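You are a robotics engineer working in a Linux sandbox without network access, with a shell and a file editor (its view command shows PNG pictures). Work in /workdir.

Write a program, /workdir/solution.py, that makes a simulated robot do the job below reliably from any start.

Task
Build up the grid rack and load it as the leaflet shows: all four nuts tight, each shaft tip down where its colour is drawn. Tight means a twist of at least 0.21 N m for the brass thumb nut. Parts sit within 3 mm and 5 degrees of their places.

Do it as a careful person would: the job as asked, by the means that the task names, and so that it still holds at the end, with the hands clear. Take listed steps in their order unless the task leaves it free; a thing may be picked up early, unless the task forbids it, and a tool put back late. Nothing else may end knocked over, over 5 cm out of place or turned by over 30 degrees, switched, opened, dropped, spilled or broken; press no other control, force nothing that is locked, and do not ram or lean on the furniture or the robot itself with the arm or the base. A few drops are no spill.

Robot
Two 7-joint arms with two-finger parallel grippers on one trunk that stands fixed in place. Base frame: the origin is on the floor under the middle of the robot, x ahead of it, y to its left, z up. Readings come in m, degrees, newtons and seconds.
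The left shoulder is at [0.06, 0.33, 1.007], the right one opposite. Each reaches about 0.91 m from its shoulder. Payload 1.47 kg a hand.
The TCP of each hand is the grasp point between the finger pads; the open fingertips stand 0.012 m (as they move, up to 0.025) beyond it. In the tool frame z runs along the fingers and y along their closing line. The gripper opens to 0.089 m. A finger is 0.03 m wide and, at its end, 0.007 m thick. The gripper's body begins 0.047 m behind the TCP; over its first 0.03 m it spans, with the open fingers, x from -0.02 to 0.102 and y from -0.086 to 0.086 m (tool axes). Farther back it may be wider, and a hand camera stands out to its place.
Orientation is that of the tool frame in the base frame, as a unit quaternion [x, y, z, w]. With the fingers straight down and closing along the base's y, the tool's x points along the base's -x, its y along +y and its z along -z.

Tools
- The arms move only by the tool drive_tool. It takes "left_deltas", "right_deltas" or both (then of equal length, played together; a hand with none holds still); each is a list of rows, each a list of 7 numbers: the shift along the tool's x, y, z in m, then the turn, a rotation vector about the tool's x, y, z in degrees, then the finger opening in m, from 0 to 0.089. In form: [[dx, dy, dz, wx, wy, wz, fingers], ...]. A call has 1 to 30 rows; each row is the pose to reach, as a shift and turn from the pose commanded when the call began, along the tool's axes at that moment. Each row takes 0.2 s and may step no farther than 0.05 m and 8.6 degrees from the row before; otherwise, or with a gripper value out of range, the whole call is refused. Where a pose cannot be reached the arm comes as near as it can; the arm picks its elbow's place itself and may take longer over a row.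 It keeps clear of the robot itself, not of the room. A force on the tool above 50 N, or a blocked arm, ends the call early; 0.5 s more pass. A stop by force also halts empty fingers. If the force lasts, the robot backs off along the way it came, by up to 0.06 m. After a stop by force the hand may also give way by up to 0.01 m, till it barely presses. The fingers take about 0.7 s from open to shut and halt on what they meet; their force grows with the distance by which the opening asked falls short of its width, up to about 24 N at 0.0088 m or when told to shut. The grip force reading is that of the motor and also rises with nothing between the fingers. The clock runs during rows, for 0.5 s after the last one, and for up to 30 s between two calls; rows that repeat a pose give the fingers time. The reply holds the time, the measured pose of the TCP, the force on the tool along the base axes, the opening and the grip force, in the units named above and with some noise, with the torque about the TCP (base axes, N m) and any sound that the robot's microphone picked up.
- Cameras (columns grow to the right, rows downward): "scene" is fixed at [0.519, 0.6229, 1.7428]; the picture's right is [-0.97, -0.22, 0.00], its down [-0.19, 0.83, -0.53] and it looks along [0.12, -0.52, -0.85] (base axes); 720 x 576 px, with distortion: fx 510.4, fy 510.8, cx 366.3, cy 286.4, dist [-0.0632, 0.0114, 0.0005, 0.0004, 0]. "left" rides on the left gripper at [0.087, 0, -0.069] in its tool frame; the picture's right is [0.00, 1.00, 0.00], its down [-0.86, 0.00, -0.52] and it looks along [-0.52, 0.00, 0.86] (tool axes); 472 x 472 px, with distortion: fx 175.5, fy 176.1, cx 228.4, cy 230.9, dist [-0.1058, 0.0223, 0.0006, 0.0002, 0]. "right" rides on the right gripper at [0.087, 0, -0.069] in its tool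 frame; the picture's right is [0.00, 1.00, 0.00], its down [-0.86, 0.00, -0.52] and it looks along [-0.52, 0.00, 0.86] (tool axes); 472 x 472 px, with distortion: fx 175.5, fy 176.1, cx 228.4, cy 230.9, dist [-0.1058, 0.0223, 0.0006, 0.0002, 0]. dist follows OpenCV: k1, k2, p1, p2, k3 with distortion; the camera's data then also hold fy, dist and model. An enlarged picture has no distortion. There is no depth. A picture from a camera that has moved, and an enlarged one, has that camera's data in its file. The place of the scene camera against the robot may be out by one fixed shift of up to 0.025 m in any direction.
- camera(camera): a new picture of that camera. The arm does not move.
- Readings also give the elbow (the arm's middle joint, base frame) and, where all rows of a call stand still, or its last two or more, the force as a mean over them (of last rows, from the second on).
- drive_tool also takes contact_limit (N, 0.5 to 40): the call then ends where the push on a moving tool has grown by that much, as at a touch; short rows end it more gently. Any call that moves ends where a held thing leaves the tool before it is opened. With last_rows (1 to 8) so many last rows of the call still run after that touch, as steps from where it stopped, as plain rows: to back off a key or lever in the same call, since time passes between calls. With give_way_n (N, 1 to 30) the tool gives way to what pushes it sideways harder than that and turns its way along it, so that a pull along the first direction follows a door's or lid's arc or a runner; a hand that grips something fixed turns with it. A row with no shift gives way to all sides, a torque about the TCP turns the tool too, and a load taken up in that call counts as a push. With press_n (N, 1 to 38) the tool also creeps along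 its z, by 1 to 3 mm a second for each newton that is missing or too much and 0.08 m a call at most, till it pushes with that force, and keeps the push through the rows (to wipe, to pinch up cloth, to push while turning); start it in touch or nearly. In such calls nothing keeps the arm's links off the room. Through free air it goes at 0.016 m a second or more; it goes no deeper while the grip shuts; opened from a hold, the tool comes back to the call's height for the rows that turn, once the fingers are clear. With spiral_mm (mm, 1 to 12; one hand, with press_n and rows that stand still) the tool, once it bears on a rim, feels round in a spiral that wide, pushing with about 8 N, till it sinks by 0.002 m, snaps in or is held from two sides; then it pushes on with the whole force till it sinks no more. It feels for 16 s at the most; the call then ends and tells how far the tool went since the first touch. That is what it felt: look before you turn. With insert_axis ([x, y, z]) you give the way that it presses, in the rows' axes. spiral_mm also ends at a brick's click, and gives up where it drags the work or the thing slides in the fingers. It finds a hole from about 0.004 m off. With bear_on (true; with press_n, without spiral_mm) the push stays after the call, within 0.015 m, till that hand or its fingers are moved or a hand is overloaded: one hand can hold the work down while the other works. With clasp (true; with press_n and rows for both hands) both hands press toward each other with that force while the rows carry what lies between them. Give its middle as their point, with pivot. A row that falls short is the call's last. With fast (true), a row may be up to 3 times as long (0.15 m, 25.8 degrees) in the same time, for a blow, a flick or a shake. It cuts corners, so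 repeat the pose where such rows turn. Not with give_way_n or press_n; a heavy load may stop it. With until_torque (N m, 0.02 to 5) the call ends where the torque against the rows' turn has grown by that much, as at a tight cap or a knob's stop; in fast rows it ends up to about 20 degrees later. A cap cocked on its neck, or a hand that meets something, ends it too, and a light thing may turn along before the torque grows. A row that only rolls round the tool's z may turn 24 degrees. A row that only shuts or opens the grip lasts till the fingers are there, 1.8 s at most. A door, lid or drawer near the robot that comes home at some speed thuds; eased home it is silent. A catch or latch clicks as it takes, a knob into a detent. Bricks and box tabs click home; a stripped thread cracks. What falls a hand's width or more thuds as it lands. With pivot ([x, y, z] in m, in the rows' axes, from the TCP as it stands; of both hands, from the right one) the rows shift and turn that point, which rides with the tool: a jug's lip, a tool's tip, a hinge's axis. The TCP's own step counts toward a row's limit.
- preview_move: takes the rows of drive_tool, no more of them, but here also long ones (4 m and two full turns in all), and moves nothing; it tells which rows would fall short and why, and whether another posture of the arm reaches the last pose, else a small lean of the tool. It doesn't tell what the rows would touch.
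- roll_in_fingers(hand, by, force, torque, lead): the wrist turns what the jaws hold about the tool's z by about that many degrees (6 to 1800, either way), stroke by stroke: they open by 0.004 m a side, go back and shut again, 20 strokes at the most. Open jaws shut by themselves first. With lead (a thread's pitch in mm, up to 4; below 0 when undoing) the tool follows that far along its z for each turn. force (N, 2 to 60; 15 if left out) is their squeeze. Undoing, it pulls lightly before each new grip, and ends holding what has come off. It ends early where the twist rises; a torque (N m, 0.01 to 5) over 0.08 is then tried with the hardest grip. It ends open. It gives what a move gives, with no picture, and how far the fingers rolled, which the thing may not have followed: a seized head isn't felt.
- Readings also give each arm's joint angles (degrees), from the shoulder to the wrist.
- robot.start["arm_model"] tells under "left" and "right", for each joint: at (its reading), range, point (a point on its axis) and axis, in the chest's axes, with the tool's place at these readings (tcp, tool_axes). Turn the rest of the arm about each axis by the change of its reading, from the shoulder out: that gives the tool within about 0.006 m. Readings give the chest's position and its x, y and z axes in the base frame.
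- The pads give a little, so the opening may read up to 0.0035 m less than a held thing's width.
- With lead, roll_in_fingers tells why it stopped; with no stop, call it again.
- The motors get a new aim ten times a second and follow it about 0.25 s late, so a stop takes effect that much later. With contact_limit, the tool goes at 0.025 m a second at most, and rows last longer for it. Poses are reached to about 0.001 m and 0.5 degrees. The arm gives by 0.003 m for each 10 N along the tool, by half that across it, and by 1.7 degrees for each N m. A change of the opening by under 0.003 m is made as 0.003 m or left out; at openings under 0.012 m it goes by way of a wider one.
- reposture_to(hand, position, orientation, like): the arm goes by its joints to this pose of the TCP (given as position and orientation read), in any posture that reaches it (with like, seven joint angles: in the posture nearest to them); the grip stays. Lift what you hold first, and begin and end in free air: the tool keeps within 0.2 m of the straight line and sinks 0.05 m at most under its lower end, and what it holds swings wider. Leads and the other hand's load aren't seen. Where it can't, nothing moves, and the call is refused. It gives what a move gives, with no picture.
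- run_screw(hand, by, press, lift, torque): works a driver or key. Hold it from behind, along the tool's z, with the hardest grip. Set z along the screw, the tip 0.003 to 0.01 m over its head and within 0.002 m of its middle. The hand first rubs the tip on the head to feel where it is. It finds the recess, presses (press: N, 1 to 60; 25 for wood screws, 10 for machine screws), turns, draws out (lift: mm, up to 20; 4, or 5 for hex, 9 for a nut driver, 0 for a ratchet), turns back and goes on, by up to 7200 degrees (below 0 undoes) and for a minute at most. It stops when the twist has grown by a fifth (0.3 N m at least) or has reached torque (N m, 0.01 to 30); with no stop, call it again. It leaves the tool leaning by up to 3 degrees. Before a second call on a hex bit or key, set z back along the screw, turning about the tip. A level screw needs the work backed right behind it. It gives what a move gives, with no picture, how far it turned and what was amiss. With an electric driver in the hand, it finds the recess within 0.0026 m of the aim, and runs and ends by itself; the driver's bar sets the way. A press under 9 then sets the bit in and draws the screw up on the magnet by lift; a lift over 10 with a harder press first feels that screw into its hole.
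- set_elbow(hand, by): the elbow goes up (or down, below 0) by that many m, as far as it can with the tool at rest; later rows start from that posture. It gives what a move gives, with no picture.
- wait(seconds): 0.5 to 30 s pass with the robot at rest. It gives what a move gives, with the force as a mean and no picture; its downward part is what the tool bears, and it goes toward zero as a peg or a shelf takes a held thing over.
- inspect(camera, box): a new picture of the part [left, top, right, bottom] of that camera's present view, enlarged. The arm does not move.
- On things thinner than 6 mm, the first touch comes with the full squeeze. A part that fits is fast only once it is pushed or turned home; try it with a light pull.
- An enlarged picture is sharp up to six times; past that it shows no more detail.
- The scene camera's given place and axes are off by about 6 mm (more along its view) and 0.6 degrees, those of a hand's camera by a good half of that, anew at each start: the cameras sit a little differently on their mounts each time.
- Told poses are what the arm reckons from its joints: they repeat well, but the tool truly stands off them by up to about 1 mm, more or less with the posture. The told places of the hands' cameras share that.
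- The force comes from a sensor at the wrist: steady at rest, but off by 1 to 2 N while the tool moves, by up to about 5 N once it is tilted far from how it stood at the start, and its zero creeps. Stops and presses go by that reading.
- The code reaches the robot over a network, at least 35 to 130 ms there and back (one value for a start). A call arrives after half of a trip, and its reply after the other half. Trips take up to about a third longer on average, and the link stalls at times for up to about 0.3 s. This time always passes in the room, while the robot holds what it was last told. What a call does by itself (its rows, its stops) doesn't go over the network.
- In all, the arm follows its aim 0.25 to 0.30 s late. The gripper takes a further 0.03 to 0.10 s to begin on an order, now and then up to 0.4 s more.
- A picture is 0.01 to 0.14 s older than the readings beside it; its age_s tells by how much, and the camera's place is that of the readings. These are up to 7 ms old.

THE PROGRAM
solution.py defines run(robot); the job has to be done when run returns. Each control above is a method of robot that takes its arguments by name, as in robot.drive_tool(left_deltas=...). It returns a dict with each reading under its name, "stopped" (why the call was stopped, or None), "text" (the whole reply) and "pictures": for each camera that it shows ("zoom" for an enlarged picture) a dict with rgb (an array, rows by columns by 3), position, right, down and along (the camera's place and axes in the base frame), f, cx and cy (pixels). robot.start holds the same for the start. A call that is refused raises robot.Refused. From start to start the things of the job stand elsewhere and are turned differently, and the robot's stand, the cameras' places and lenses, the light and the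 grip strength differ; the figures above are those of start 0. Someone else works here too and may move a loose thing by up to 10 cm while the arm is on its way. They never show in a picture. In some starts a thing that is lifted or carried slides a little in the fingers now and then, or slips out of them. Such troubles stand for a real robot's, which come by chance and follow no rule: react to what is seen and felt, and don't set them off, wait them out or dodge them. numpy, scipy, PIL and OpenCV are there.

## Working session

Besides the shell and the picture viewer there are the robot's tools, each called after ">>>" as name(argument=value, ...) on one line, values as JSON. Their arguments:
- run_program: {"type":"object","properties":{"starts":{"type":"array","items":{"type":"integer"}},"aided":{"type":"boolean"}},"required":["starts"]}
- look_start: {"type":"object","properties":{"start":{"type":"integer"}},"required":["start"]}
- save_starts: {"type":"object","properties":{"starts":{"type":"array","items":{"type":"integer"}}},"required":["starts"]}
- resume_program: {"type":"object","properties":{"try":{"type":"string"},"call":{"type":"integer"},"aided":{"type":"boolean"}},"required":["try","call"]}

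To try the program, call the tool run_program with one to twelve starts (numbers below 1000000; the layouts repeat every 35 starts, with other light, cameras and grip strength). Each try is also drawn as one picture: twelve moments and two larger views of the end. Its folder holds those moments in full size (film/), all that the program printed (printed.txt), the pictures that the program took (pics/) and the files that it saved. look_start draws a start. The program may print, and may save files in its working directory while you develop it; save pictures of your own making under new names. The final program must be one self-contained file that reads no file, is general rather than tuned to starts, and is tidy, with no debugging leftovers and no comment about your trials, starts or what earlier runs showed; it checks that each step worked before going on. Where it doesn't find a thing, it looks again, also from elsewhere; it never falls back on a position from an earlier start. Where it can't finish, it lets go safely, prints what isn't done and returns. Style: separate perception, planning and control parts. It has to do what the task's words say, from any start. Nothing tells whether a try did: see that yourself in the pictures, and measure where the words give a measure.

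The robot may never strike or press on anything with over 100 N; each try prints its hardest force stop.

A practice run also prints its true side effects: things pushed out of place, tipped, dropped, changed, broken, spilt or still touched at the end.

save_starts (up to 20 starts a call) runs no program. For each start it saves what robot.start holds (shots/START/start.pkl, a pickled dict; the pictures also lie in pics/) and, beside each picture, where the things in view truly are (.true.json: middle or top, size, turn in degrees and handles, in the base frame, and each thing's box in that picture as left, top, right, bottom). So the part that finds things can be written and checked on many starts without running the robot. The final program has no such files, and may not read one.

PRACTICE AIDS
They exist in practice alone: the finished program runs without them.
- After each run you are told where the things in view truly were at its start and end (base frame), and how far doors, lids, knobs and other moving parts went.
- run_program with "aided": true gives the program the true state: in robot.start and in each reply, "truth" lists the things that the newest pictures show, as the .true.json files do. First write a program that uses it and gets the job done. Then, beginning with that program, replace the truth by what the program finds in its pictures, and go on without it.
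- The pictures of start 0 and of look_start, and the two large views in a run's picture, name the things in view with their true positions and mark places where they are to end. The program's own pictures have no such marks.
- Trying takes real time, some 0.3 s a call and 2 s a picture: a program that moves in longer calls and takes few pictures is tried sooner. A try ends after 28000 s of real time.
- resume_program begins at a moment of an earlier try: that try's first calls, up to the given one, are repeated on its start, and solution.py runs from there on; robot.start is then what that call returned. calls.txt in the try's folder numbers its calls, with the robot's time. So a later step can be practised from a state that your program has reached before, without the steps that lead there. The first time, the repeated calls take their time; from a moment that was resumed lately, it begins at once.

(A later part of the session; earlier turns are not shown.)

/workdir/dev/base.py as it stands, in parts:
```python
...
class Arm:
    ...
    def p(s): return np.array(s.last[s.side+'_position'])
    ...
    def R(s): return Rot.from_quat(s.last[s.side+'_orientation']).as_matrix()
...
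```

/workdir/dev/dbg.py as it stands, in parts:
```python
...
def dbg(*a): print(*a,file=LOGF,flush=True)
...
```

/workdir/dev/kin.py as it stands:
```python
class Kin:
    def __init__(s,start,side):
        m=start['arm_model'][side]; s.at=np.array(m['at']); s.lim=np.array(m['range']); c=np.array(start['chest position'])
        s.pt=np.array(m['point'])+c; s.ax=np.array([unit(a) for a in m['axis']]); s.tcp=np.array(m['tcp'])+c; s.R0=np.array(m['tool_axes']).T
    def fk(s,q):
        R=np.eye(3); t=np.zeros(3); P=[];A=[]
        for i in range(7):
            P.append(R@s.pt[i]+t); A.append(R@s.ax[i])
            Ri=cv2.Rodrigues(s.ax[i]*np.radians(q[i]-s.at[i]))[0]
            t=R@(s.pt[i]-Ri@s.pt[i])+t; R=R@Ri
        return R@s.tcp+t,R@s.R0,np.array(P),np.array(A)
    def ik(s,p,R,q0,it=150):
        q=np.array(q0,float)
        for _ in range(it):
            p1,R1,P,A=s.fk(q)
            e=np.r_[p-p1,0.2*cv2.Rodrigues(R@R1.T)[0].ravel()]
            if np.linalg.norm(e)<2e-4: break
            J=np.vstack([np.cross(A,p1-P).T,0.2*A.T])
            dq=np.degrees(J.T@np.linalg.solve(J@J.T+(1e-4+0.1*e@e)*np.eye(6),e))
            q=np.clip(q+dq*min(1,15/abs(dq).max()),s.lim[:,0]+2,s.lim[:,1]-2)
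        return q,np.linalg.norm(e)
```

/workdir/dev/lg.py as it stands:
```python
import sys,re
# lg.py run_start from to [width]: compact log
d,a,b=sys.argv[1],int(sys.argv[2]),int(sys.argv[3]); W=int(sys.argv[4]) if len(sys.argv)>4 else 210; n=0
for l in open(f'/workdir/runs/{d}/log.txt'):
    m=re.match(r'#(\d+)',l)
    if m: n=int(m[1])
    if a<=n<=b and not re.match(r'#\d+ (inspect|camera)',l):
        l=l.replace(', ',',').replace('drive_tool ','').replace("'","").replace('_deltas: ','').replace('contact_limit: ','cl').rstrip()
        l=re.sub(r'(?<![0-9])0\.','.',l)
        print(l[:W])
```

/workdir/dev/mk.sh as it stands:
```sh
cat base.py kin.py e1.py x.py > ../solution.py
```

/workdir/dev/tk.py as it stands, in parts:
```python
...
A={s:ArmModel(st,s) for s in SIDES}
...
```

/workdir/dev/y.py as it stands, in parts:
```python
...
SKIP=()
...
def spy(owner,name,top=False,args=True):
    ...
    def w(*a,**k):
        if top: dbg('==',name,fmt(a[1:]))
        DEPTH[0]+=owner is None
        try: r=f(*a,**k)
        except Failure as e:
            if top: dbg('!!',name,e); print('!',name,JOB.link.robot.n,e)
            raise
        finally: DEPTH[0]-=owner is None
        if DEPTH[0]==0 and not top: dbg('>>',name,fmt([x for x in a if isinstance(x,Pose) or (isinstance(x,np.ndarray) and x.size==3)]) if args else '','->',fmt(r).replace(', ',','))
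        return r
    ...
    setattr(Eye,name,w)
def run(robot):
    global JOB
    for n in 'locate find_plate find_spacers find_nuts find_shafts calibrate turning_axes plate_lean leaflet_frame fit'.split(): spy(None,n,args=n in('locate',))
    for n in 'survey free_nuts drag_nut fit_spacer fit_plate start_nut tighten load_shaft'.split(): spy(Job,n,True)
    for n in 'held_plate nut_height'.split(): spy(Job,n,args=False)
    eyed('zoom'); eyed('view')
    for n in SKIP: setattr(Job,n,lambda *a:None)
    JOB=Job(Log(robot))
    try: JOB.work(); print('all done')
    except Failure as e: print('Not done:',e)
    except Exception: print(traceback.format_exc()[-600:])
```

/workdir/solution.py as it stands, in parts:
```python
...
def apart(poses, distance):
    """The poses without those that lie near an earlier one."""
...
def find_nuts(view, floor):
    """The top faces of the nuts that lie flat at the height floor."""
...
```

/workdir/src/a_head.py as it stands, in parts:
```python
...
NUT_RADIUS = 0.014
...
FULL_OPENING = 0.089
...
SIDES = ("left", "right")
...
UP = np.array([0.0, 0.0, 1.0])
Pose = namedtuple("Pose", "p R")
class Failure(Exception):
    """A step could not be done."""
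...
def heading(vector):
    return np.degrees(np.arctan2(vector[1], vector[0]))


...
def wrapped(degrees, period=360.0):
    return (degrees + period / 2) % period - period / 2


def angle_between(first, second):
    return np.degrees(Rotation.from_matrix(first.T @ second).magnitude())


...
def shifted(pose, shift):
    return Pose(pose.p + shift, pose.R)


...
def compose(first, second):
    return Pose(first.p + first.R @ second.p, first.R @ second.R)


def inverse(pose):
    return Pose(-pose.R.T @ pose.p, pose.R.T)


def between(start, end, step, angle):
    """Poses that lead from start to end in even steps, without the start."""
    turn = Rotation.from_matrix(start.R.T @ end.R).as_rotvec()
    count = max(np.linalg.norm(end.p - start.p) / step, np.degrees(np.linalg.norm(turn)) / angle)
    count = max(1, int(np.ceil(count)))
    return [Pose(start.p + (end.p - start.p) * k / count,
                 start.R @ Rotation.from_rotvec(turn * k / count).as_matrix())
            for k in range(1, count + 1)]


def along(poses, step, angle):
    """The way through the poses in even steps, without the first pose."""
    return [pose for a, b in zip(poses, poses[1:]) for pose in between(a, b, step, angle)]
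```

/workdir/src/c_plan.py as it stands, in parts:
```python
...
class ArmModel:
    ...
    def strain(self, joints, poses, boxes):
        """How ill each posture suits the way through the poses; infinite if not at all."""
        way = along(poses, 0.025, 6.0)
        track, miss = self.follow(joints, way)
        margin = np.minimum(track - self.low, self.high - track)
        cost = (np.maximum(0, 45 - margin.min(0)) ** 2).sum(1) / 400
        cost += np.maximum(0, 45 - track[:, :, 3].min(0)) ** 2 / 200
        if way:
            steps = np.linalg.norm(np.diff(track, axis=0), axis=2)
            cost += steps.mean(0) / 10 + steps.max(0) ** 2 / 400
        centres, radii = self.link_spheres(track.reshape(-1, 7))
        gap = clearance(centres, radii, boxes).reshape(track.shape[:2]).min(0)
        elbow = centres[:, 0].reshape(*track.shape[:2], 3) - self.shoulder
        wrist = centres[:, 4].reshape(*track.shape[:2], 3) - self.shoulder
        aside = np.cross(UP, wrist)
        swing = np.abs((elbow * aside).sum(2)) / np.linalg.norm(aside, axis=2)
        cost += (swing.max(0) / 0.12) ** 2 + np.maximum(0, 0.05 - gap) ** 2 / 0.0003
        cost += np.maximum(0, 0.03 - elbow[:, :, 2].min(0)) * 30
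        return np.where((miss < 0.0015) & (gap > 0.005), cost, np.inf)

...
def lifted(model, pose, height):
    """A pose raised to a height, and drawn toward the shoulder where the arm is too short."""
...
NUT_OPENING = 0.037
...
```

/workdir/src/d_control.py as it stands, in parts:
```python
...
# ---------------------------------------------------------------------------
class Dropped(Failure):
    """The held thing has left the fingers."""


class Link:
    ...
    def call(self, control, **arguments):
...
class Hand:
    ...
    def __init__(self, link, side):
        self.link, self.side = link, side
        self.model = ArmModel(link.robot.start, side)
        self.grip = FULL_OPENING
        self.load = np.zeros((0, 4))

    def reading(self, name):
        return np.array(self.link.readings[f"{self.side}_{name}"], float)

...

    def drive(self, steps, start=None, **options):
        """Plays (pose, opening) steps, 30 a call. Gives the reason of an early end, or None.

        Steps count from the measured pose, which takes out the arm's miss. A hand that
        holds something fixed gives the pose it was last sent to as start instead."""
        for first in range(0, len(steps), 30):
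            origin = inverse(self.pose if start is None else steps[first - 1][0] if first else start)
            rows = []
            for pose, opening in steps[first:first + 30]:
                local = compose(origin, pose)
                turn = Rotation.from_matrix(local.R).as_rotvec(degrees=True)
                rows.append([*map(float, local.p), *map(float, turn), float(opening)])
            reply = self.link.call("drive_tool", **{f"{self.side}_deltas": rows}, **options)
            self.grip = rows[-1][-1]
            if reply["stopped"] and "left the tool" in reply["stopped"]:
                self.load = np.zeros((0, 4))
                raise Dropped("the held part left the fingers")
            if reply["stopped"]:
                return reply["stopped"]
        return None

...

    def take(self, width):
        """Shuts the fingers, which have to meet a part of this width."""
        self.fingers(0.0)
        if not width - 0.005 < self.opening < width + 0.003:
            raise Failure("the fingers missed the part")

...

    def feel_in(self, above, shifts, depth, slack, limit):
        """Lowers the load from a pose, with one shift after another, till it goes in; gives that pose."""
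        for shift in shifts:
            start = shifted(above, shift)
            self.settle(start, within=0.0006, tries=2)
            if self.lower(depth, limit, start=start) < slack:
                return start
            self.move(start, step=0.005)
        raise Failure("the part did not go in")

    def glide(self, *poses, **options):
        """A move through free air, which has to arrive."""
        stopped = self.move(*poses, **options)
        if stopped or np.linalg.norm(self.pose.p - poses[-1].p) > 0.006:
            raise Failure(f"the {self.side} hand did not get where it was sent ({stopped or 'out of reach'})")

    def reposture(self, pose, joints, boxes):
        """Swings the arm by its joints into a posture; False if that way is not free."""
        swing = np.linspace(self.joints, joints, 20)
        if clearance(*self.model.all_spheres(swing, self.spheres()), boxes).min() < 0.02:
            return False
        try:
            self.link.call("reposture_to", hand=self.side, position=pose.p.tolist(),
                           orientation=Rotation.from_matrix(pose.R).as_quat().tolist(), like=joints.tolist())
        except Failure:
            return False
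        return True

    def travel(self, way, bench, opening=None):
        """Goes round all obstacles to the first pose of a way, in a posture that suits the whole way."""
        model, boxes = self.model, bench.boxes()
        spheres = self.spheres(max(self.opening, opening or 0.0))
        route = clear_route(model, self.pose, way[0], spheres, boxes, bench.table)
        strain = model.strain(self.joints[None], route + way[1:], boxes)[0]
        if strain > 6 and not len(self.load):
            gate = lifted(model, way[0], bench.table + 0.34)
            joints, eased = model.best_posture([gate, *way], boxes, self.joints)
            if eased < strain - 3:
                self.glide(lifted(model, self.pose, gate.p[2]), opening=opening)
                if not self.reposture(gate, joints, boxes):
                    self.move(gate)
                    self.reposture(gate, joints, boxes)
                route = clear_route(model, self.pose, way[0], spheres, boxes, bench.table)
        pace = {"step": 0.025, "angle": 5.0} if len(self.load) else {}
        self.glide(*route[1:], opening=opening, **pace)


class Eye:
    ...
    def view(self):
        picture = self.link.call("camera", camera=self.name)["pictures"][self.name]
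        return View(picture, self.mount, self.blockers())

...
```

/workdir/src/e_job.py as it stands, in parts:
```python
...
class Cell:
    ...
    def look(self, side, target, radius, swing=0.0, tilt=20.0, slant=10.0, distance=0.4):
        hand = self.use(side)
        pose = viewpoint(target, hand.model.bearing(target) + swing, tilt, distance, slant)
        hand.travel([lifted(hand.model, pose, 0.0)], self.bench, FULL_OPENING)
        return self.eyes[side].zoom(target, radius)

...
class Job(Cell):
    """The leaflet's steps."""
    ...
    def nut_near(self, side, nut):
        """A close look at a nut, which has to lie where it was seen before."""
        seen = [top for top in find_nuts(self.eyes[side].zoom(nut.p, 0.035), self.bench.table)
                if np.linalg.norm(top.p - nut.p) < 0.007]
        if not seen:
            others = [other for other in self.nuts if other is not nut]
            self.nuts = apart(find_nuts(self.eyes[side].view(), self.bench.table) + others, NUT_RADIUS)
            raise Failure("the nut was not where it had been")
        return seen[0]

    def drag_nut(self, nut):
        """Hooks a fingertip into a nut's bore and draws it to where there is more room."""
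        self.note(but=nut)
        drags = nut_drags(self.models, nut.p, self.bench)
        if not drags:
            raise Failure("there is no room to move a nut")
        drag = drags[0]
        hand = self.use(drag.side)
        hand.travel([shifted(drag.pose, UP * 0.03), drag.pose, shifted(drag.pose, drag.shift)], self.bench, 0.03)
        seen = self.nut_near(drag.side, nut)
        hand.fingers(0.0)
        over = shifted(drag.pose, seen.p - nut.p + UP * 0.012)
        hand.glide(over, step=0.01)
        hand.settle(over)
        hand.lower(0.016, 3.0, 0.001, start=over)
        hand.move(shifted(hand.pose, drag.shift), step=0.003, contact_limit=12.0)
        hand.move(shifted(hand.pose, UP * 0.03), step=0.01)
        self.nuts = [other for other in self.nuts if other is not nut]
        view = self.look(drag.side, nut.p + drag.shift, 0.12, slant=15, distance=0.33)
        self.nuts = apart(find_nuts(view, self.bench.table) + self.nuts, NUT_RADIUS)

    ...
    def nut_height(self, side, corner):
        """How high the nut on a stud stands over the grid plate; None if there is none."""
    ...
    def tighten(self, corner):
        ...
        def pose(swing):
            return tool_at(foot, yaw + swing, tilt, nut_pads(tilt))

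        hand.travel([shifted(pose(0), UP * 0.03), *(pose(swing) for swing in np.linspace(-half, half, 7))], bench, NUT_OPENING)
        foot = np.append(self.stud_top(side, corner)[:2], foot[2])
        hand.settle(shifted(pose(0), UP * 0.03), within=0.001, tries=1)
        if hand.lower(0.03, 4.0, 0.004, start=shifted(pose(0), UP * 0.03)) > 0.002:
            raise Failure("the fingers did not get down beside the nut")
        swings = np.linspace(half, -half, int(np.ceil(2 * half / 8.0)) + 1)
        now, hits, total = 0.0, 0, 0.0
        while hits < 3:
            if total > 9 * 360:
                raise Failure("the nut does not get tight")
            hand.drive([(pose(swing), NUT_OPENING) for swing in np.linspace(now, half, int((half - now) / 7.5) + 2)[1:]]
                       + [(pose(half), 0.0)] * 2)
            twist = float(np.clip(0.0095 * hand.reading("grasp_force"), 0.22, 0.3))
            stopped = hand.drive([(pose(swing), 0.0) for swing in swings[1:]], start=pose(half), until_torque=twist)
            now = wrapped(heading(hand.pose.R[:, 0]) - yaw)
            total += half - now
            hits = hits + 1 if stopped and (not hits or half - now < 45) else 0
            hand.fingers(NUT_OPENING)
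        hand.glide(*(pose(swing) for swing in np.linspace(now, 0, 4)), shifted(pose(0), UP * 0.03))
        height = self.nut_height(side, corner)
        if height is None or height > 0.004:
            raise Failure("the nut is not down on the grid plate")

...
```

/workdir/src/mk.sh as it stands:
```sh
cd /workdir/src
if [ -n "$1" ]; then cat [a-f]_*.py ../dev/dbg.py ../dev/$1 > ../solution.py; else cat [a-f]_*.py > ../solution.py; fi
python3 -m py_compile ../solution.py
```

```bash
cd /workdir && python3 dev/lg.py 021_start12 30 56 200; echo ...; python3 dev/lg.py 021_start12 180 290 170 | awk 'NR<22 || NR%12==0'; grep -h -o '| .*\|g[0-9.]* [a-zA-Z].*' runs/021_start*/log.txt | sed 's/^g[0-9.]* //; s/[0-9.]\+/N/g' | cut -c1-260 | sort | uniq -c | sort -rn | head
```

```text
#30 t46 {left8} p[.5989,.0275,.9871] q[25,18,22,108,-79,62,115] F[.8,.0,1.3] T[-.01,.15,.0] w.0887 g.0
#32 t47 {left5} p[.6194,-.0009,1.0167] q[21,33,29,73,-47,79,95] F[.5,-.3,.7] T[.04,.06,.01] w.0887 g.0
#34 t50 {left9} p[.6291,.1175,1.0397] q[-16,18,43,92,-15,60,10] F[.1,-.4,.4] T[.07,.01,.0] w.0887 g.0
#36 t52 {left9} p[.6986,.2128,1.0154] q[-36,42,57,75,-6,68,-69] F[.5,-.1,.6] T[.06,.07,-.01] w.0887 g.1
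#38 t54 {left5} p[.6658,.203,.9893] q[-66,48,79,113,17,28,-84] F[.5,-.3,.9] T[.13,.05,-.04] w.0887 g.0
>> calibrate  -> [arr P([719.7,80.9,779.4] [.0,.0,-.0]) .857]
#40 t57 {left9} p[.5817,.1286,1.048] q[-75,-11,91,109,16,51,-11] F[.7,-.3,.6] T[.08,.1,.0] w.0887 g.1
>> find_nuts  -> [P([865.1,197.2,754.4] [.0,.0,.0]) P([567.3,-66.6,754.4] [.0,.0,.0]) P([570.5,95.1,754.4] [.0,.0,.0]) P([545.0,234.5,754.4] [.0,.0,.0])]
#42 t59 {left8} p[.5739,.3856,1.0488] q[-70,-15,58,118,19,52,-14] F[.1,-.1,.3] T[.05,.0,.0] w.0887 g.1
>> find_nuts  -> [P([865.5,200.5,754.4] [.0,.0,.0]) P([571.3,97.3,754.4] [.0,.0,.0]) P([545.4,236.4,754.4] [.0,.0,.0])]
>> find_spacers  -> [P([581.3,423.8,851.4] [.0,.0,.0]) P([581.2,357.9,851.4] [.0,.0,.0]) P([581.1,488.9,851.4] [.0,.0,.0]) P([581.4,292.9,851.4] [.0,.0,.0])]
>> find_plate  -> P([729.4,410.9,764.4] [.0,.0,.0])
== free_nuts []
== drag_nut [P([865.5,200.5,754.4] [.0,.0,.0])]
#44 t68 {left1} p[.5738,.3861,1.0793] q[-69,-16,56,114,18,56,-13] F[.3,-.3,.5] T[.06,.04,.0] w.0295 g.0
#45 t70 reposture_to {hand: left} p[.8639,.2176,1.0793] q[-10,48,26,53,15,41,28] F[1.0,-.2,.8] T[.11,.12,-.05] w.0295 g.0
#46 t73 {left8} p[.8642,.217,.8075] q[-14,67,34,66,20,15,7] F[.6,-.5,.7] T[.13,.1,-.02] w.0295 g.1
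   T thumb nut [.867,.199,.747] yaw -29.0 tilt 0 [.74,.755]
>> find_nuts  -> []
>> find_nuts  -> []
!! drag_nut the nut was not where it had been
!! free_nuts the nut was not where it had been
== free_nuts []
== fit_spacer [[.074 -.119]]
#49 t76 {left8} p[.8646,.2168,1.0796] q[-9,48,24,53,17,42,28] F[1.1,-.3,1.2] T[.14,.16,-.06] w.0448 g.0
#50 t80 reposture_to {hand: left} p[.5806,.2936,1.0785] q[-78,-21,62,117,-121,-32,128] F[.5,-.4,1.5] T[.1,.18,.02] w.0448 g.0
#51 t82 {left6} p[.5825,.2921,.8885] q[-1,6,4,130,-172,8,172] F[.9,-.5,1.4] T[.1,.2,.02] w.0448 g.0
   T ll spacer [.582,.292,.799] yaw -90.0 tilt 0 [.746,.852]
>> locate [[581.4,292.9,851.4]] -> [581.5,293.1,853.4]
#53 t83 {left1} p[.5808,.293,.8836] q[-1,6,4,130,-172,8,172] F[.9,-.6,1.3] T[.12,.17,.04] w.0448 g.2
#54 t85 {left9,cl5.0} p[.5815,.2936,.8391] q[-14,12,17,132,-169,16,167] F[.8,-.3,1.1] T[.08,.15,.01] w.0448 g.2
#55 t86 {left1} p[.5819,.2936,.8401] q[-14,12,17,132,-169,16,167] F[1.3,-1.0,1.4] T[.06,.18,.01] w.0229 g28.5
#56 t88 {left7} p[.5813,.2933,.8894] q[-22,6,25,130,-165,8,163] F[.9,-.3,.2] T[.09,.15,-.01] w.0229 g27.9
...
#180 t273 {left1} p[.7842,.201,.9424] q[12,32,-2,99,4,5,-3] F[1.0,-.3,.6] T[.1,.17,-.01] w.0281 g27.9
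#181 t274 {left1} p[.7841,.201,.9412] q[11,32,-1,99,4,5,-4] F[1.1,-.3,.5] T[.1,.18,.0] w.0281 g27.4
#182 t276 {left6,cl3.0} p[.7841,.2008,.9304] q[12,33,-1,100,4,3,-4] F[3.0,-.2,.1] T[.09,.13,-.02] w.0275 g27.6
#183 t277 {left1} p[.7832,.2002,.9305] q[12,32,-1,100,4,3,-4] F[1.3,-.5,1.2] T[.12,.21,.0] w.0367 g.1
#184 t278 {left3} p[.7834,.2004,.9604] q[12,30,-2,99,4,7,-3] F[1.2,-.3,.9] T[.09,.16,-.01] w.0367 g.0
   T ll spacer [.794,.199,.834] yaw -102.0 tilt 0 [.78,.887]
   T thumb nut [.794,.199,.905] yaw 71.0 tilt 0 [.897,.912]
>> locate [[793.8,199.9,907.4]] -> [793.7,199.4,913.8]
>> nut_height  -> .01044
== tighten [[.074 .119]]
>> turning_axes  -> [-10.05 20 50]
#186 t280 {left4} p[.7934,.2007,.9499] q[12,43,-3,64,3,52,-1] F[.6,-.4,.8] T[.09,.1,.01] w.0367 g.1
   T ll spacer [.794,.199,.834] yaw -102.0 tilt 0 [.78,.887]
   T thumb nut [.794,.199,.905] yaw 71.0 tilt 0 [.897,.912]
>> locate [[793.8,199.9,905.4]] -> [792.8,199.5,905.4]
#188 t281 {left1} p[.7915,.1995,.9501] q[12,43,-3,65,3,52,-1] F[.9,-.3,.6] T[.07,.13,.0] w.0367 g.0
#189 t283 {left8,cl4.0} p[.7919,.1995,.9189] q[12,44,-3,68,3,48,-1] F[.4,-.2,.6] T[.07,.07,.01] w.0367 g.0
#190 t286 {left9} p[.7925,.198,.9204] q[24,55,-20,49,0,66,54] F[2.6,-1.5,.9] T[.03,.03,.04] w.0275 g27.1
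#191 t290 {left13,until_torque: .25745} p[.7933,.2008,.9202] q[-1,54,15,49,4,65,-56] F[1.5,-.6,.7] T[.06,.08,.02] w.0275 g27.7
#192 t291 {left1} p[.7932,.2008,.9201] q[-1,54,15,49,4,65,-56] F[.3,-.3,.4] T[.08,.04,.01] w.0373 g.1
#193 t295 {left16} p[.7923,.1977,.92] q[23,55,-19,49,-1,66,54] F[3.5,-1.5,.5] T[.0,.02,.0] w.0275 g28.5
#196 t305 {left16} p[.7915,.1972,.9199] q[23,55,-18,49,-1,66,55] F[1.6,-1.4,.4] T[.06,.04,.03] w.0275 g27.5
#208 t342 {left16} p[.7905,.1964,.9213] q[23,54,-17,50,-3,65,55] F[-8.6,7.5,2.7] T[.17,.13,.08] w.0275 g27.4
#220 t378 {left16} p[.7901,.1958,.92] q[23,54,-16,50,-4,65,55] F[-14.5,14.8,4.7] T[.36,.33,.09] w.0272 g27.5
#232 t415 {left16} p[.7887,.1945,.9218] q[22,54,-15,49,-4,66,55] F[-17.4,16.5,6.3] T[.43,.31,.18] w.0281 g27.6
#244 t452 {left16} p[.7871,.1932,.9211] q[22,54,-15,49,-4,66,56] F[-17.3,18.3,5.4] T[.32,.29,.22] w.0275 g28.1
#256 t489 {left16} p[.7857,.1914,.9212] q[22,54,-15,50,-4,66,56] F[-17.8,20.6,6.6] T[.48,.36,.32] w.0275 g28.2
#268 t526 {left16} p[.7842,.1897,.9206] q[23,54,-15,49,-4,67,56] F[-18.1,20.8,6.2] T[.46,.27,.38] w.0275 g27.9
#280 t562 {left16} p[.7877,.193,.9211] q[22,54,-15,49,-4,66,55] F[-14.4,18.1,5.9] T[.43,.32,.26] w.0275 g27.7
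#289 t588 {left8} p[.7901,.1754,.9494] q[9,44,4,63,-1,53,1] F[.8,-.1,.1] T[.05,.09,-.01] w.0373 g.0
      8 stopped in row N (left hand): CONTACT
      4 left hand out of reach, approached as far as the arm can: row N (row N: joint N at its end (N is at the shoulder); short by N m and N degrees)
      3 moved
      1 heard: thud | stopped in row N (left hand): the held thing left the tool; the commanded pose is now the measured one
```

```bash
cd /workdir && python3 - <<'E'
exec(open('dev/tk.py').read())
for s in SIDES:
    m=A[s]; print(s,m.low,m.high); print(m.axes.round(2).tolist()); print(m.points.round(3).tolist(), m.stretch, m.wrist_back, m.wrist_aside)
E
python3 dev/lg.py 021_start0 44 80 130 | grep '^#\|^!!' | sed 's/ F\[.*//'; python3 dev/lg.py 021_start2 1 127 130 | grep '^#\|^!!\|^==' | sed 's/ F\[.*//' | awk 'NR%2==0'
```

```text
left [-175. -116. -175.   -3. -175.  -95. -175.] [175. 118. 175. 181. 175. 178. 175.]
[[0.0, 0.0, -1.0], [0.95, 0.3, 0.0], [0.14, -0.44, -0.88], [0.54, 0.78, -0.31], [-0.8, 0.59, 0.1], [0.6, 0.8, -0.0], [0.0, 0.0, 1.0]]
[[0.06, 0.33, 1.007], [0.06, 0.33, 1.007], [0.018, 0.46, 1.266], [0.062, 0.437, 1.285], [0.355, 0.249, 1.325], [0.355, 0.249, 1.325], [0.416, 0.203, 1.228]] 0.6488654993829743 0.2467604385246629 0.07592875594342453
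right [-175. -116. -175.   -3. -175.  -95. -175.] [175. 118. 175. 181. 175. 178. 175.]
[[0.0, 0.0, 1.0], [-0.62, 0.78, 0.0], [-0.17, -0.13, 0.98], [-0.62, 0.79, 0.0], [0.79, 0.62, -0.04], [-0.62, 0.79, -0.0], [0.0, -0.0, -1.0]]
[[0.06, -0.33, 1.007], [0.06, -0.33, 1.007], [0.011, -0.369, 1.293], [0.051, -0.338, 1.304], [0.323, -0.125, 1.368], [0.323, -0.125, 1.368], [0.383, -0.078, 1.271]] 0.6488560529178358 0.2468222553789437 0.07595257895326238
#44 t63 {left1} p[.572,.3856,1.0798] q[-70,-17,57,114,19,57,-13]
#45 t67 reposture_to {hand: left} p[.5805,.2912,1.0788] q[-78,-21,61,117,-121,-32,128]
#46 t70 {left6} p[.5802,.2908,.8885] q[2,6,2,130,-171,8,172]
#48 t72 {left1} p[.5815,.2913,.8839] q[1,6,2,130,-172,8,173]
#49 t75 {left9,cl5.0} p[.5825,.2913,.84] q[-14,12,17,132,-168,16,166]
#50 t76 {left1} p[.5827,.2914,.8403] q[-14,12,17,132,-168,16,166]
#51 t78 {left7} p[.5815,.2918,.8896] q[-28,7,31,130,-165,8,163]
#52 t82 {left21} p[.614,.2332,1.012] q[-90,26,100,130,-94,19,76]
!! fit_spacer the held part left the fingers
#53 t83 {left2} p[.6136,.233,1.0794] q[-96,32,112,128,-79,28,60]
#54 t86 reposture_to {hand: left} p[.5802,.3565,1.0787] q[31,-23,-37,140,-46,9,33]
#55 t89 {left6} p[.5815,.3553,.8878] q[-44,14,44,152,12,-35,-17]
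#57 t90 {left1} p[.5822,.358,.8853] q[-42,15,43,151,14,-35,-18]
#58 t92 {left10,cl5.0} p[.5818,.3566,.84] q[-38,26,39,150,13,-44,-23]
#59 t93 {left1} p[.5817,.3566,.8393] q[-38,26,39,150,13,-44,-23]
#60 t95 {left7} p[.5821,.3568,.89] q[-43,14,43,152,11,-34,-16]
#61 t102 {left23} p[.7571,-.0223,1.016] q[-2,41,37,82,-59,18,39]
#64 t103 {left3} p[.7944,-.0388,1.0042] q[2,51,37,69,-57,21,33]
#65 t104 {left1} p[.7942,-.0389,1.0027] q[2,51,37,68,-56,21,33]
#66 t106 {left7,cl4.0} p[.794,-.0386,.9876] q[2,51,36,69,-58,19,34]
#67 t111 {left23,cl7.0} p[.7944,-.0388,.8744] q[8,60,24,68,-69,8,49]
#68 t112 {left1} p[.7944,-.0388,.8745] q[8,60,24,68,-69,8,49]
#69 t113 {left2} p[.7941,-.039,.9347] q[5,55,30,70,-63,14,41]
#71 t115 {left5} p[.7949,-.0392,1.08] q[1,49,44,62,-52,31,25]
#72 t118 reposture_to {hand: left} p[.5823,.4222,1.0789] q[-97,-15,66,115,-118,-34,117]
#73 t120 {left6} p[.5822,.4198,.8876] q[-60,18,52,150,8,-33,-20]
#75 t121 {left1} p[.5822,.4232,.8845] q[-59,18,50,150,9,-34,-21]
#76 t124 {left9,cl5.0} p[.5822,.4221,.8399] q[-52,29,44,148,10,-42,-27]
#77 t125 {left1} p[.5821,.4221,.8394] q[-52,29,44,148,10,-42,-27]
#78 t127 {left7} p[.5823,.4216,.8893] q[-59,17,50,150,7,-33,-19]
#79 t130 {left13} p[.7554,.2062,1.0184] q[29,21,-17,106,33,2,-26]
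#3 t7 reposture_to {hand: left} p[.3796,.4701,1.117] q[-25,-37,0,129,2,73,-5]
#5 t13 {right22} p[.6332,.0227,1.047] q[43,17,-13,95,6,38,-4]
#9 t18 {right5} p[.7055,-.0628,1.0199] q[13,44,0,51,30,80,-83]
#13 t23 {right9} p[.5891,.1264,1.0203] q[67,47,-35,52,-4,76,73]
#17 t28 {right9} p[.5919,.0103,1.0486] q[54,16,-24,92,9,54,-5]
#21 t34 {right6} p[.7032,-.1125,1.014] q[24,17,0,115,35,-8,-32]
#26 t39 reposture_to {hand: right} p[.3802,-.4702,1.1166] q[-23,-37,-1,129,0,73,-4]
#28 t45 {left13} p[.6271,.1152,1.0193] q[-5,6,26,114,-5,30,3]
#32 t50 {left5} p[.6165,-.0073,1.0125] q[22,34,29,72,-46,80,95]
#36 t56 {left9} p[.6985,.2061,1.0132] q[-35,42,57,75,-7,68,-68]
#40 t61 {left9} p[.5803,.1277,1.0493] q[-74,-15,88,109,21,53,-15]
== free_nuts []
#44 t67 {left1} p[.5734,.3851,1.0795] q[-73,-18,59,114,21,57,-15]
#46 t74 {left6} p[.581,.2942,.888] q[0,6,3,130,-172,8,173]
#49 t78 {left9,cl5.0} p[.5813,.2928,.8412] q[-14,12,17,132,-170,16,168]
#51 t81 {left7} p[.5819,.2934,.8908] q[-27,6,30,130,-165,8,163]
#55 t89 {left3} p[.7938,-.0389,1.0053] q[-9,62,64,67,-84,35,40]
#57 t97 {left24,cl7.0} p[.794,-.0388,.8761] q[-6,70,55,67,-97,24,52]
#59 t99 {left2} p[.7936,-.0389,.935] q[-8,66,60,68,-91,29,46]
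#61 t101 {left5} p[.7933,-.0388,1.0802] q[-7,59,69,60,-77,42,32]
#63 t105 {left6} p[.5811,.3583,.8875] q[8,11,-14,152,-9,-34,7]
#66 t109 {left10,cl5.0} p[.5819,.3582,.8408] q[7,22,-13,150,-8,-43,8]
#68 t112 {left7} p[.5819,.3583,.8905] q[8,10,-14,152,-9,-34,6]
#72 t117 {left3} p[.7945,.1979,1.0043] q[6,28,4,98,-10,2,8]
#74 t120 {left8,cl4.0} p[.7942,.1999,.9898] q[7,29,2,99,-10,0,9]
#76 t127 {left1} p[.7947,.2002,.8744] q[11,42,-3,100,-10,-14,10]
== fit_spacer [[-.074 -.119]]
#80 t132 reposture_to {hand: left} p[.5817,.4237,1.0803] q[25,-21,-38,140,-31,7,17]
#83 t135 {left1} p[.5814,.4232,.8867] q[20,16,-41,148,-31,-38,25]
#85 t140 {left1} p[.5815,.423,.8405] q[20,28,-40,147,-27,-47,27]
#87 t146 {left19} p[.6109,-.0173,1.0168] q[25,11,4,121,-20,-4,18]
#91 t149 {left1} p[.6455,-.0404,1.0042] q[26,19,4,112,-20,-2,17]
#93 t151 {left1} p[.6456,-.0401,1.0058] q[27,19,3,112,-20,-3,18]
#95 t153 {left1} p[.6479,-.0406,1.0044] q[27,20,3,112,-20,-3,18]
#97 t155 {left1} p[.647,-.0407,1.0039] q[25,19,5,111,-20,-2,16]
#99 t157 {left1} p[.644,-.0394,1.0048] q[24,19,6,112,-20,-2,16]
#101 t165 {left24,cl7.0} p[.6448,-.038,.8751] q[39,34,-11,114,-16,-21,18]
#103 t167 {left2} p[.6441,-.0383,.9343] q[36,26,-8,115,-18,-14,18]
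#105 t169 {left5} p[.6438,-.0387,1.0794] q[19,13,13,108,-13,8,10]
#107 t173 {left6} p[.5813,.489,.889] q[106,-23,-121,147,11,-30,-30]
#110 t177 {left9,cl5.0} p[.582,.4885,.8401] q[113,-34,-129,145,11,-39,-37]
#112 t181 {left7} p[.5807,.4886,.8901] q[105,-23,-120,147,12,-31,-31]
#116 t186 {left3} p[.646,.1965,1.0046] q[12,4,6,132,29,-9,-26]
#118 t190 {left8,cl4.0} p[.6473,.1988,.9889] q[15,6,3,133,26,-11,-22]
#120 t196 {left1} p[.6466,.1992,.8738] q[-3,24,20,135,14,-31,-17]
== fit_plate []
#125 t204 {left14} p[.7305,.4234,.8165] q[-12,55,0,59,16,70,-109]
```

```bash
cd /workdir && python3 - <<'E'
import re
def sub(f,a,b,n=1):
    s=open(f).read(); assert s.count(a)>=1,(f,a); open(f,'w').write(s.replace(a,b) if n==0 else s.replace(a,b,n))
A='src/a_head.py'
s=open(A).read()
i=s.index('def between('); j=s.index('def along(')
s=s[:i]+'''def blend(start, end, share):
    turn = Rotation.from_matrix(start.R.T @ end.R).as_rotvec()
    return Pose(start.p + (end.p - start.p) * share, start.R @ Rotation.from_rotvec(turn * share).as_matrix())


def between(start, end, step, angle):
    """Poses that lead from start to end in even steps, without the start."""
    count = max(1, np.linalg.norm(end.p - start.p) / step, angle_between(start.R, end.R) / angle)
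    return [blend(start, end, share) for share in np.linspace(0, 1, int(np.ceil(count)) + 1)[1:]]


'''+s[j:]
s=s.rstrip('\n')+'''


def nearest_on(way, pose):
    """The pose on a way that lies nearest to the given one."""
    vectors = np.array([[*each.p, *0.1 * each.R.ravel()] for each in (*way, pose)])
    spans, offsets = np.diff(vectors[:-1], axis=0), vectors[-1] - vectors[:-2]
    shares = np.clip((spans * offsets).sum(1) / ((spans ** 2).sum(1) + 1e-12), 0, 1)
    k = np.linalg.norm(offsets - spans * shares[:, None], axis=1).argmin()
    return blend(way[k], way[k + 1], shares[k])


'''
open(A,'w').write(s)
C='src/c_plan.py'
sub(C,'''        cost += np.maximum(0, 45 - track[:, :, 3].min(0)) ** 2 / 200
''','''        cost += np.maximum(0, 45 - track[:, :, 3].min(0)) ** 2 / 200
        cost += ((np.abs(track[:, :, [2, 4]]).max(0) / [50, 70]) ** 2).sum(1)
''')
D='src/d_control.py'
s=open(D).read()
i=s.index('    def drive(self'); j=s.index('    def take(self')
s=s[:i]+'''    def drive(self, steps, **options):
        """Plays (pose, opening) steps, 30 a call. Gives the reason of an early end, or None."""
        for first in range(0, len(steps), 30):
            poses, openings = zip(*steps[first:first + 30])
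            rows = []
            for pose, opening in zip(poses, openings):
                local = compose(inverse(self.aim), pose)
                rows.append([*local.p.tolist(), *Rotation.from_matrix(local.R).as_rotvec(degrees=True).tolist(), opening])
            stopped = self.link.call("drive_tool", **{f"{self.side}_deltas": rows}, **options)["stopped"]
            self.grip = openings[-1]
            self.aim = nearest_on([self.aim, *poses], self.pose) if stopped else poses[-1]
            if stopped and "left the tool" in stopped:
                self.aim, self.load = self.pose, NO_LOAD
                raise Dropped("the held part left the fingers")
            if stopped:
                return stopped
        return None

    def move(self, *poses, step=0.035, angle=7.0, opening=None, **options):
        """Goes through the poses in straight lines."""
        opening = self.grip if opening is None else opening
        return self.drive([(pose, opening) for pose in along([self.aim, *poses], step, angle)], **options)

    def float_to(self, *poses, **options):
        """A move that ends in free air, where the measured pose is the one to count on from."""
        stopped = self.move(*poses, **options)
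        self.aim = self.pose
        return stopped

    def glide(self, *poses, **options):
        """A move through free air, which has to arrive."""
        stopped = self.float_to(*poses, **options)
        if stopped or np.linalg.norm(self.pose.p - poses[-1].p) > 0.006:
            raise Failure(f"the {self.side} hand did not get where it was sent ({stopped or 'out of reach'})")

    def settle(self, pose, within=0.0004, tries=3):
        """Goes to a pose and takes out what is left of the miss."""
        for _ in range(tries):
            if np.linalg.norm(self.pose.p - pose.p) < within and angle_between(self.pose.R, pose.R) < 0.3:
                break
            self.float_to(pose, step=0.02)

    def fingers(self, opening):
        self.drive([(self.aim, opening)])

    def lower(self, distance, limit=5.0, step=0.002, start=None):
        """Goes straight down till it touches; gives the distance that was left."""
        goal = shifted(start or self.aim, -UP * distance)
        self.move(goal, step=step, contact_limit=limit)
        return max(0.0, self.pose.p[2] - goal.p[2])

'''+s[j:]
i=s.index('    def glide(self, *poses, **options):',s.index('def feel_in')); j=s.index('    def reposture(')
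s=s[:i]+s[j:]
s=s.replace("self.load = np.zeros((0, 4))","self.load = NO_LOAD").replace('class Dropped','NO_LOAD = np.zeros((0, 4))\n\n\nclass Dropped')
s=s.replace("        self.grip = FULL_OPENING\n","        self.aim, self.grip = self.pose, FULL_OPENING\n")
s=s.replace("            self.move(start, step=0.005)\n","            self.float_to(start, step=0.005)\n")
s=s.replace('''        except Failure:
            return False
        return True''','''        except Failure:
            return False
        self.aim = self.pose
        return True''')
s=s.replace('''        if strain > 6 and not len(self.load):''','''        if strain > 4 and not len(self.load):''').replace("eased < strain - 3","eased < strain - 2")
s=s.replace("self.glide(lifted(model, self.pose, gate.p[2]), opening=opening)","self.float_to(lifted(model, self.pose, gate.p[2]), opening=opening)").replace("self.move(gate)","self.float_to(gate)")
open(D,'w').write(s)
J='src/e_job.py'
s=open(J).read()
i=s.index("        swings = np.linspace(half, -half"); j=s.index("        height = self.nut_height(side, corner)")
s=s[:i]+'''
        def sweep(start, end, opening):
            return [(pose(swing), opening) for swing in np.linspace(start, end, int(abs(end - start) / 8) + 2)[1:]]

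        now, hits, total = 0.0, 0, 0.0
        while hits < 3:
            if total > 9 * 360:
                raise Failure("the nut does not get tight")
            hand.drive([(hand.aim, NUT_OPENING), *sweep(now, half, NUT_OPENING), (pose(half), 0.0)])
            twist = float(np.clip(0.0095 * hand.reading("grasp_force"), 0.22, 0.3))
            stopped = hand.drive(sweep(half, -half, 0.0), until_torque=twist)
            now = wrapped(heading(hand.aim.R[:, 0]) - yaw)
            total += half - now
            hits = hits + 1 if stopped and (not hits or half - now < 45) else 0
        hand.drive([(hand.aim, NUT_OPENING), *sweep(now, 0.0, NUT_OPENING)])
        hand.glide(shifted(pose(0), UP * 0.03))
'''+s[j:]
s=s.replace('''        hand.travel([shifted(drag.pose, UP * 0.03), drag.pose, shifted(drag.pose, drag.shift)], self.bench, 0.03)
        seen = self.nut_near(drag.side, nut)
        hand.fingers(0.0)
        over = shifted(drag.pose, seen.p - nut.p + UP * 0.012)
        hand.glide(over, step=0.01)
''','''        self.look(drag.side, nut.p, 0.05, slant=15, distance=0.3)
        seen = self.nut_near(drag.side, nut)
        hand.fingers(0.0)
        over = shifted(drag.pose, seen.p - nut.p + UP * 0.012)
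        hand.travel([shifted(over, UP * 0.02), drag.pose, shifted(drag.pose, drag.shift)], self.bench)
''')
s=s.replace('''            self.nuts = apart(find_nuts(self.eyes[side].view(), self.bench.table) + others, NUT_RADIUS)
''','''            view = self.look(side, nut.p, 0.15, distance=0.33)
            self.nuts = apart(find_nuts(view, self.bench.table) + others, NUT_RADIUS)
''')
open(J,'w').write(s)
E
sh src/mk.sh y.py && python3 -c "import ast;ast.parse(open('solution.py').read())" && grep -n "hand.move\|left.move\|right.move" src/e_job.py
```

```text
184:            hand.move(seat, step=0.005, contact_limit=limit)
231:        hand.move(grip, step=0.004, contact_limit=5.0)
248:        hand.move(compose(seat, inverse(held)), step=0.002, angle=1.0, contact_limit=8.0)
284:        hand.move(shifted(grip.pose, shift), step=0.004, contact_limit=4.0)
290:            hand.move(shifted(grip.approach, shift), step=0.01, opening=NUT_OPENING)
323:        hand.move(shifted(hand.pose, drag.shift), step=0.003, contact_limit=12.0)
324:        hand.move(shifted(hand.pose, UP * 0.03), step=0.01)
498:        left.move(Pose(cap - UP * HEAD_GRIP_DEPTH, taker.R), step=0.005, contact_limit=5.0)
515:        left.move(shifted(middle, sway), shifted(middle, -sway), middle, step=0.008)
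518:        left.move(shifted(seated, UP * 0.032), step=0.005, contact_limit=5.0)
```

```bash
cd /workdir && python3 - <<'E'
s=open('dev/y.py').read()
s=s.replace("""            if top: dbg('!!',name,e); print('!',name,JOB.link.robot.n,e)
""","""            if top: dbg('!!',name,e); print('!',name,JOB.link.robot.n,str(e)[:60])
""")
s=s.replace("    for n in SKIP: setattr(Job,n,lambda *a:None)\n","    for n in SKIP: setattr(Job,n,lambda *a:None)\n    tweak()\n")
s=s.replace("def run(robot):","def tweak(): pass\ndef run(robot):")
open('dev/y.py','w').write(s)
open('dev/y1.py','w').write(s+'''
def tweak():
    t=Job.tighten; seen=[]
    def tighten(s,c):
        if not seen or seen[0]==c: seen.append(c); t(s,c)
    Job.tighten=tighten
    a=Job.attempt
    def attempt(s,step,*args):
        try: return a(s,step,*args)
        except Failure as e:
            if any(len(h.load) for h in s.hands.values()) or step==s.fit_plate: raise
            print('skip',str(e)[:40])
            if step==s.start_nut: return args[0][0]
    Job.attempt=attempt
''')
E
cat src/mk.sh; sh src/mk.sh y1.py
```

```text
cd /workdir/src
if [ -n "$1" ]; then cat [a-f]_*.py ../dev/dbg.py ../dev/$1 > ../solution.py; else cat [a-f]_*.py > ../solution.py; fi
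python3 -m py_compile ../solution.py
```

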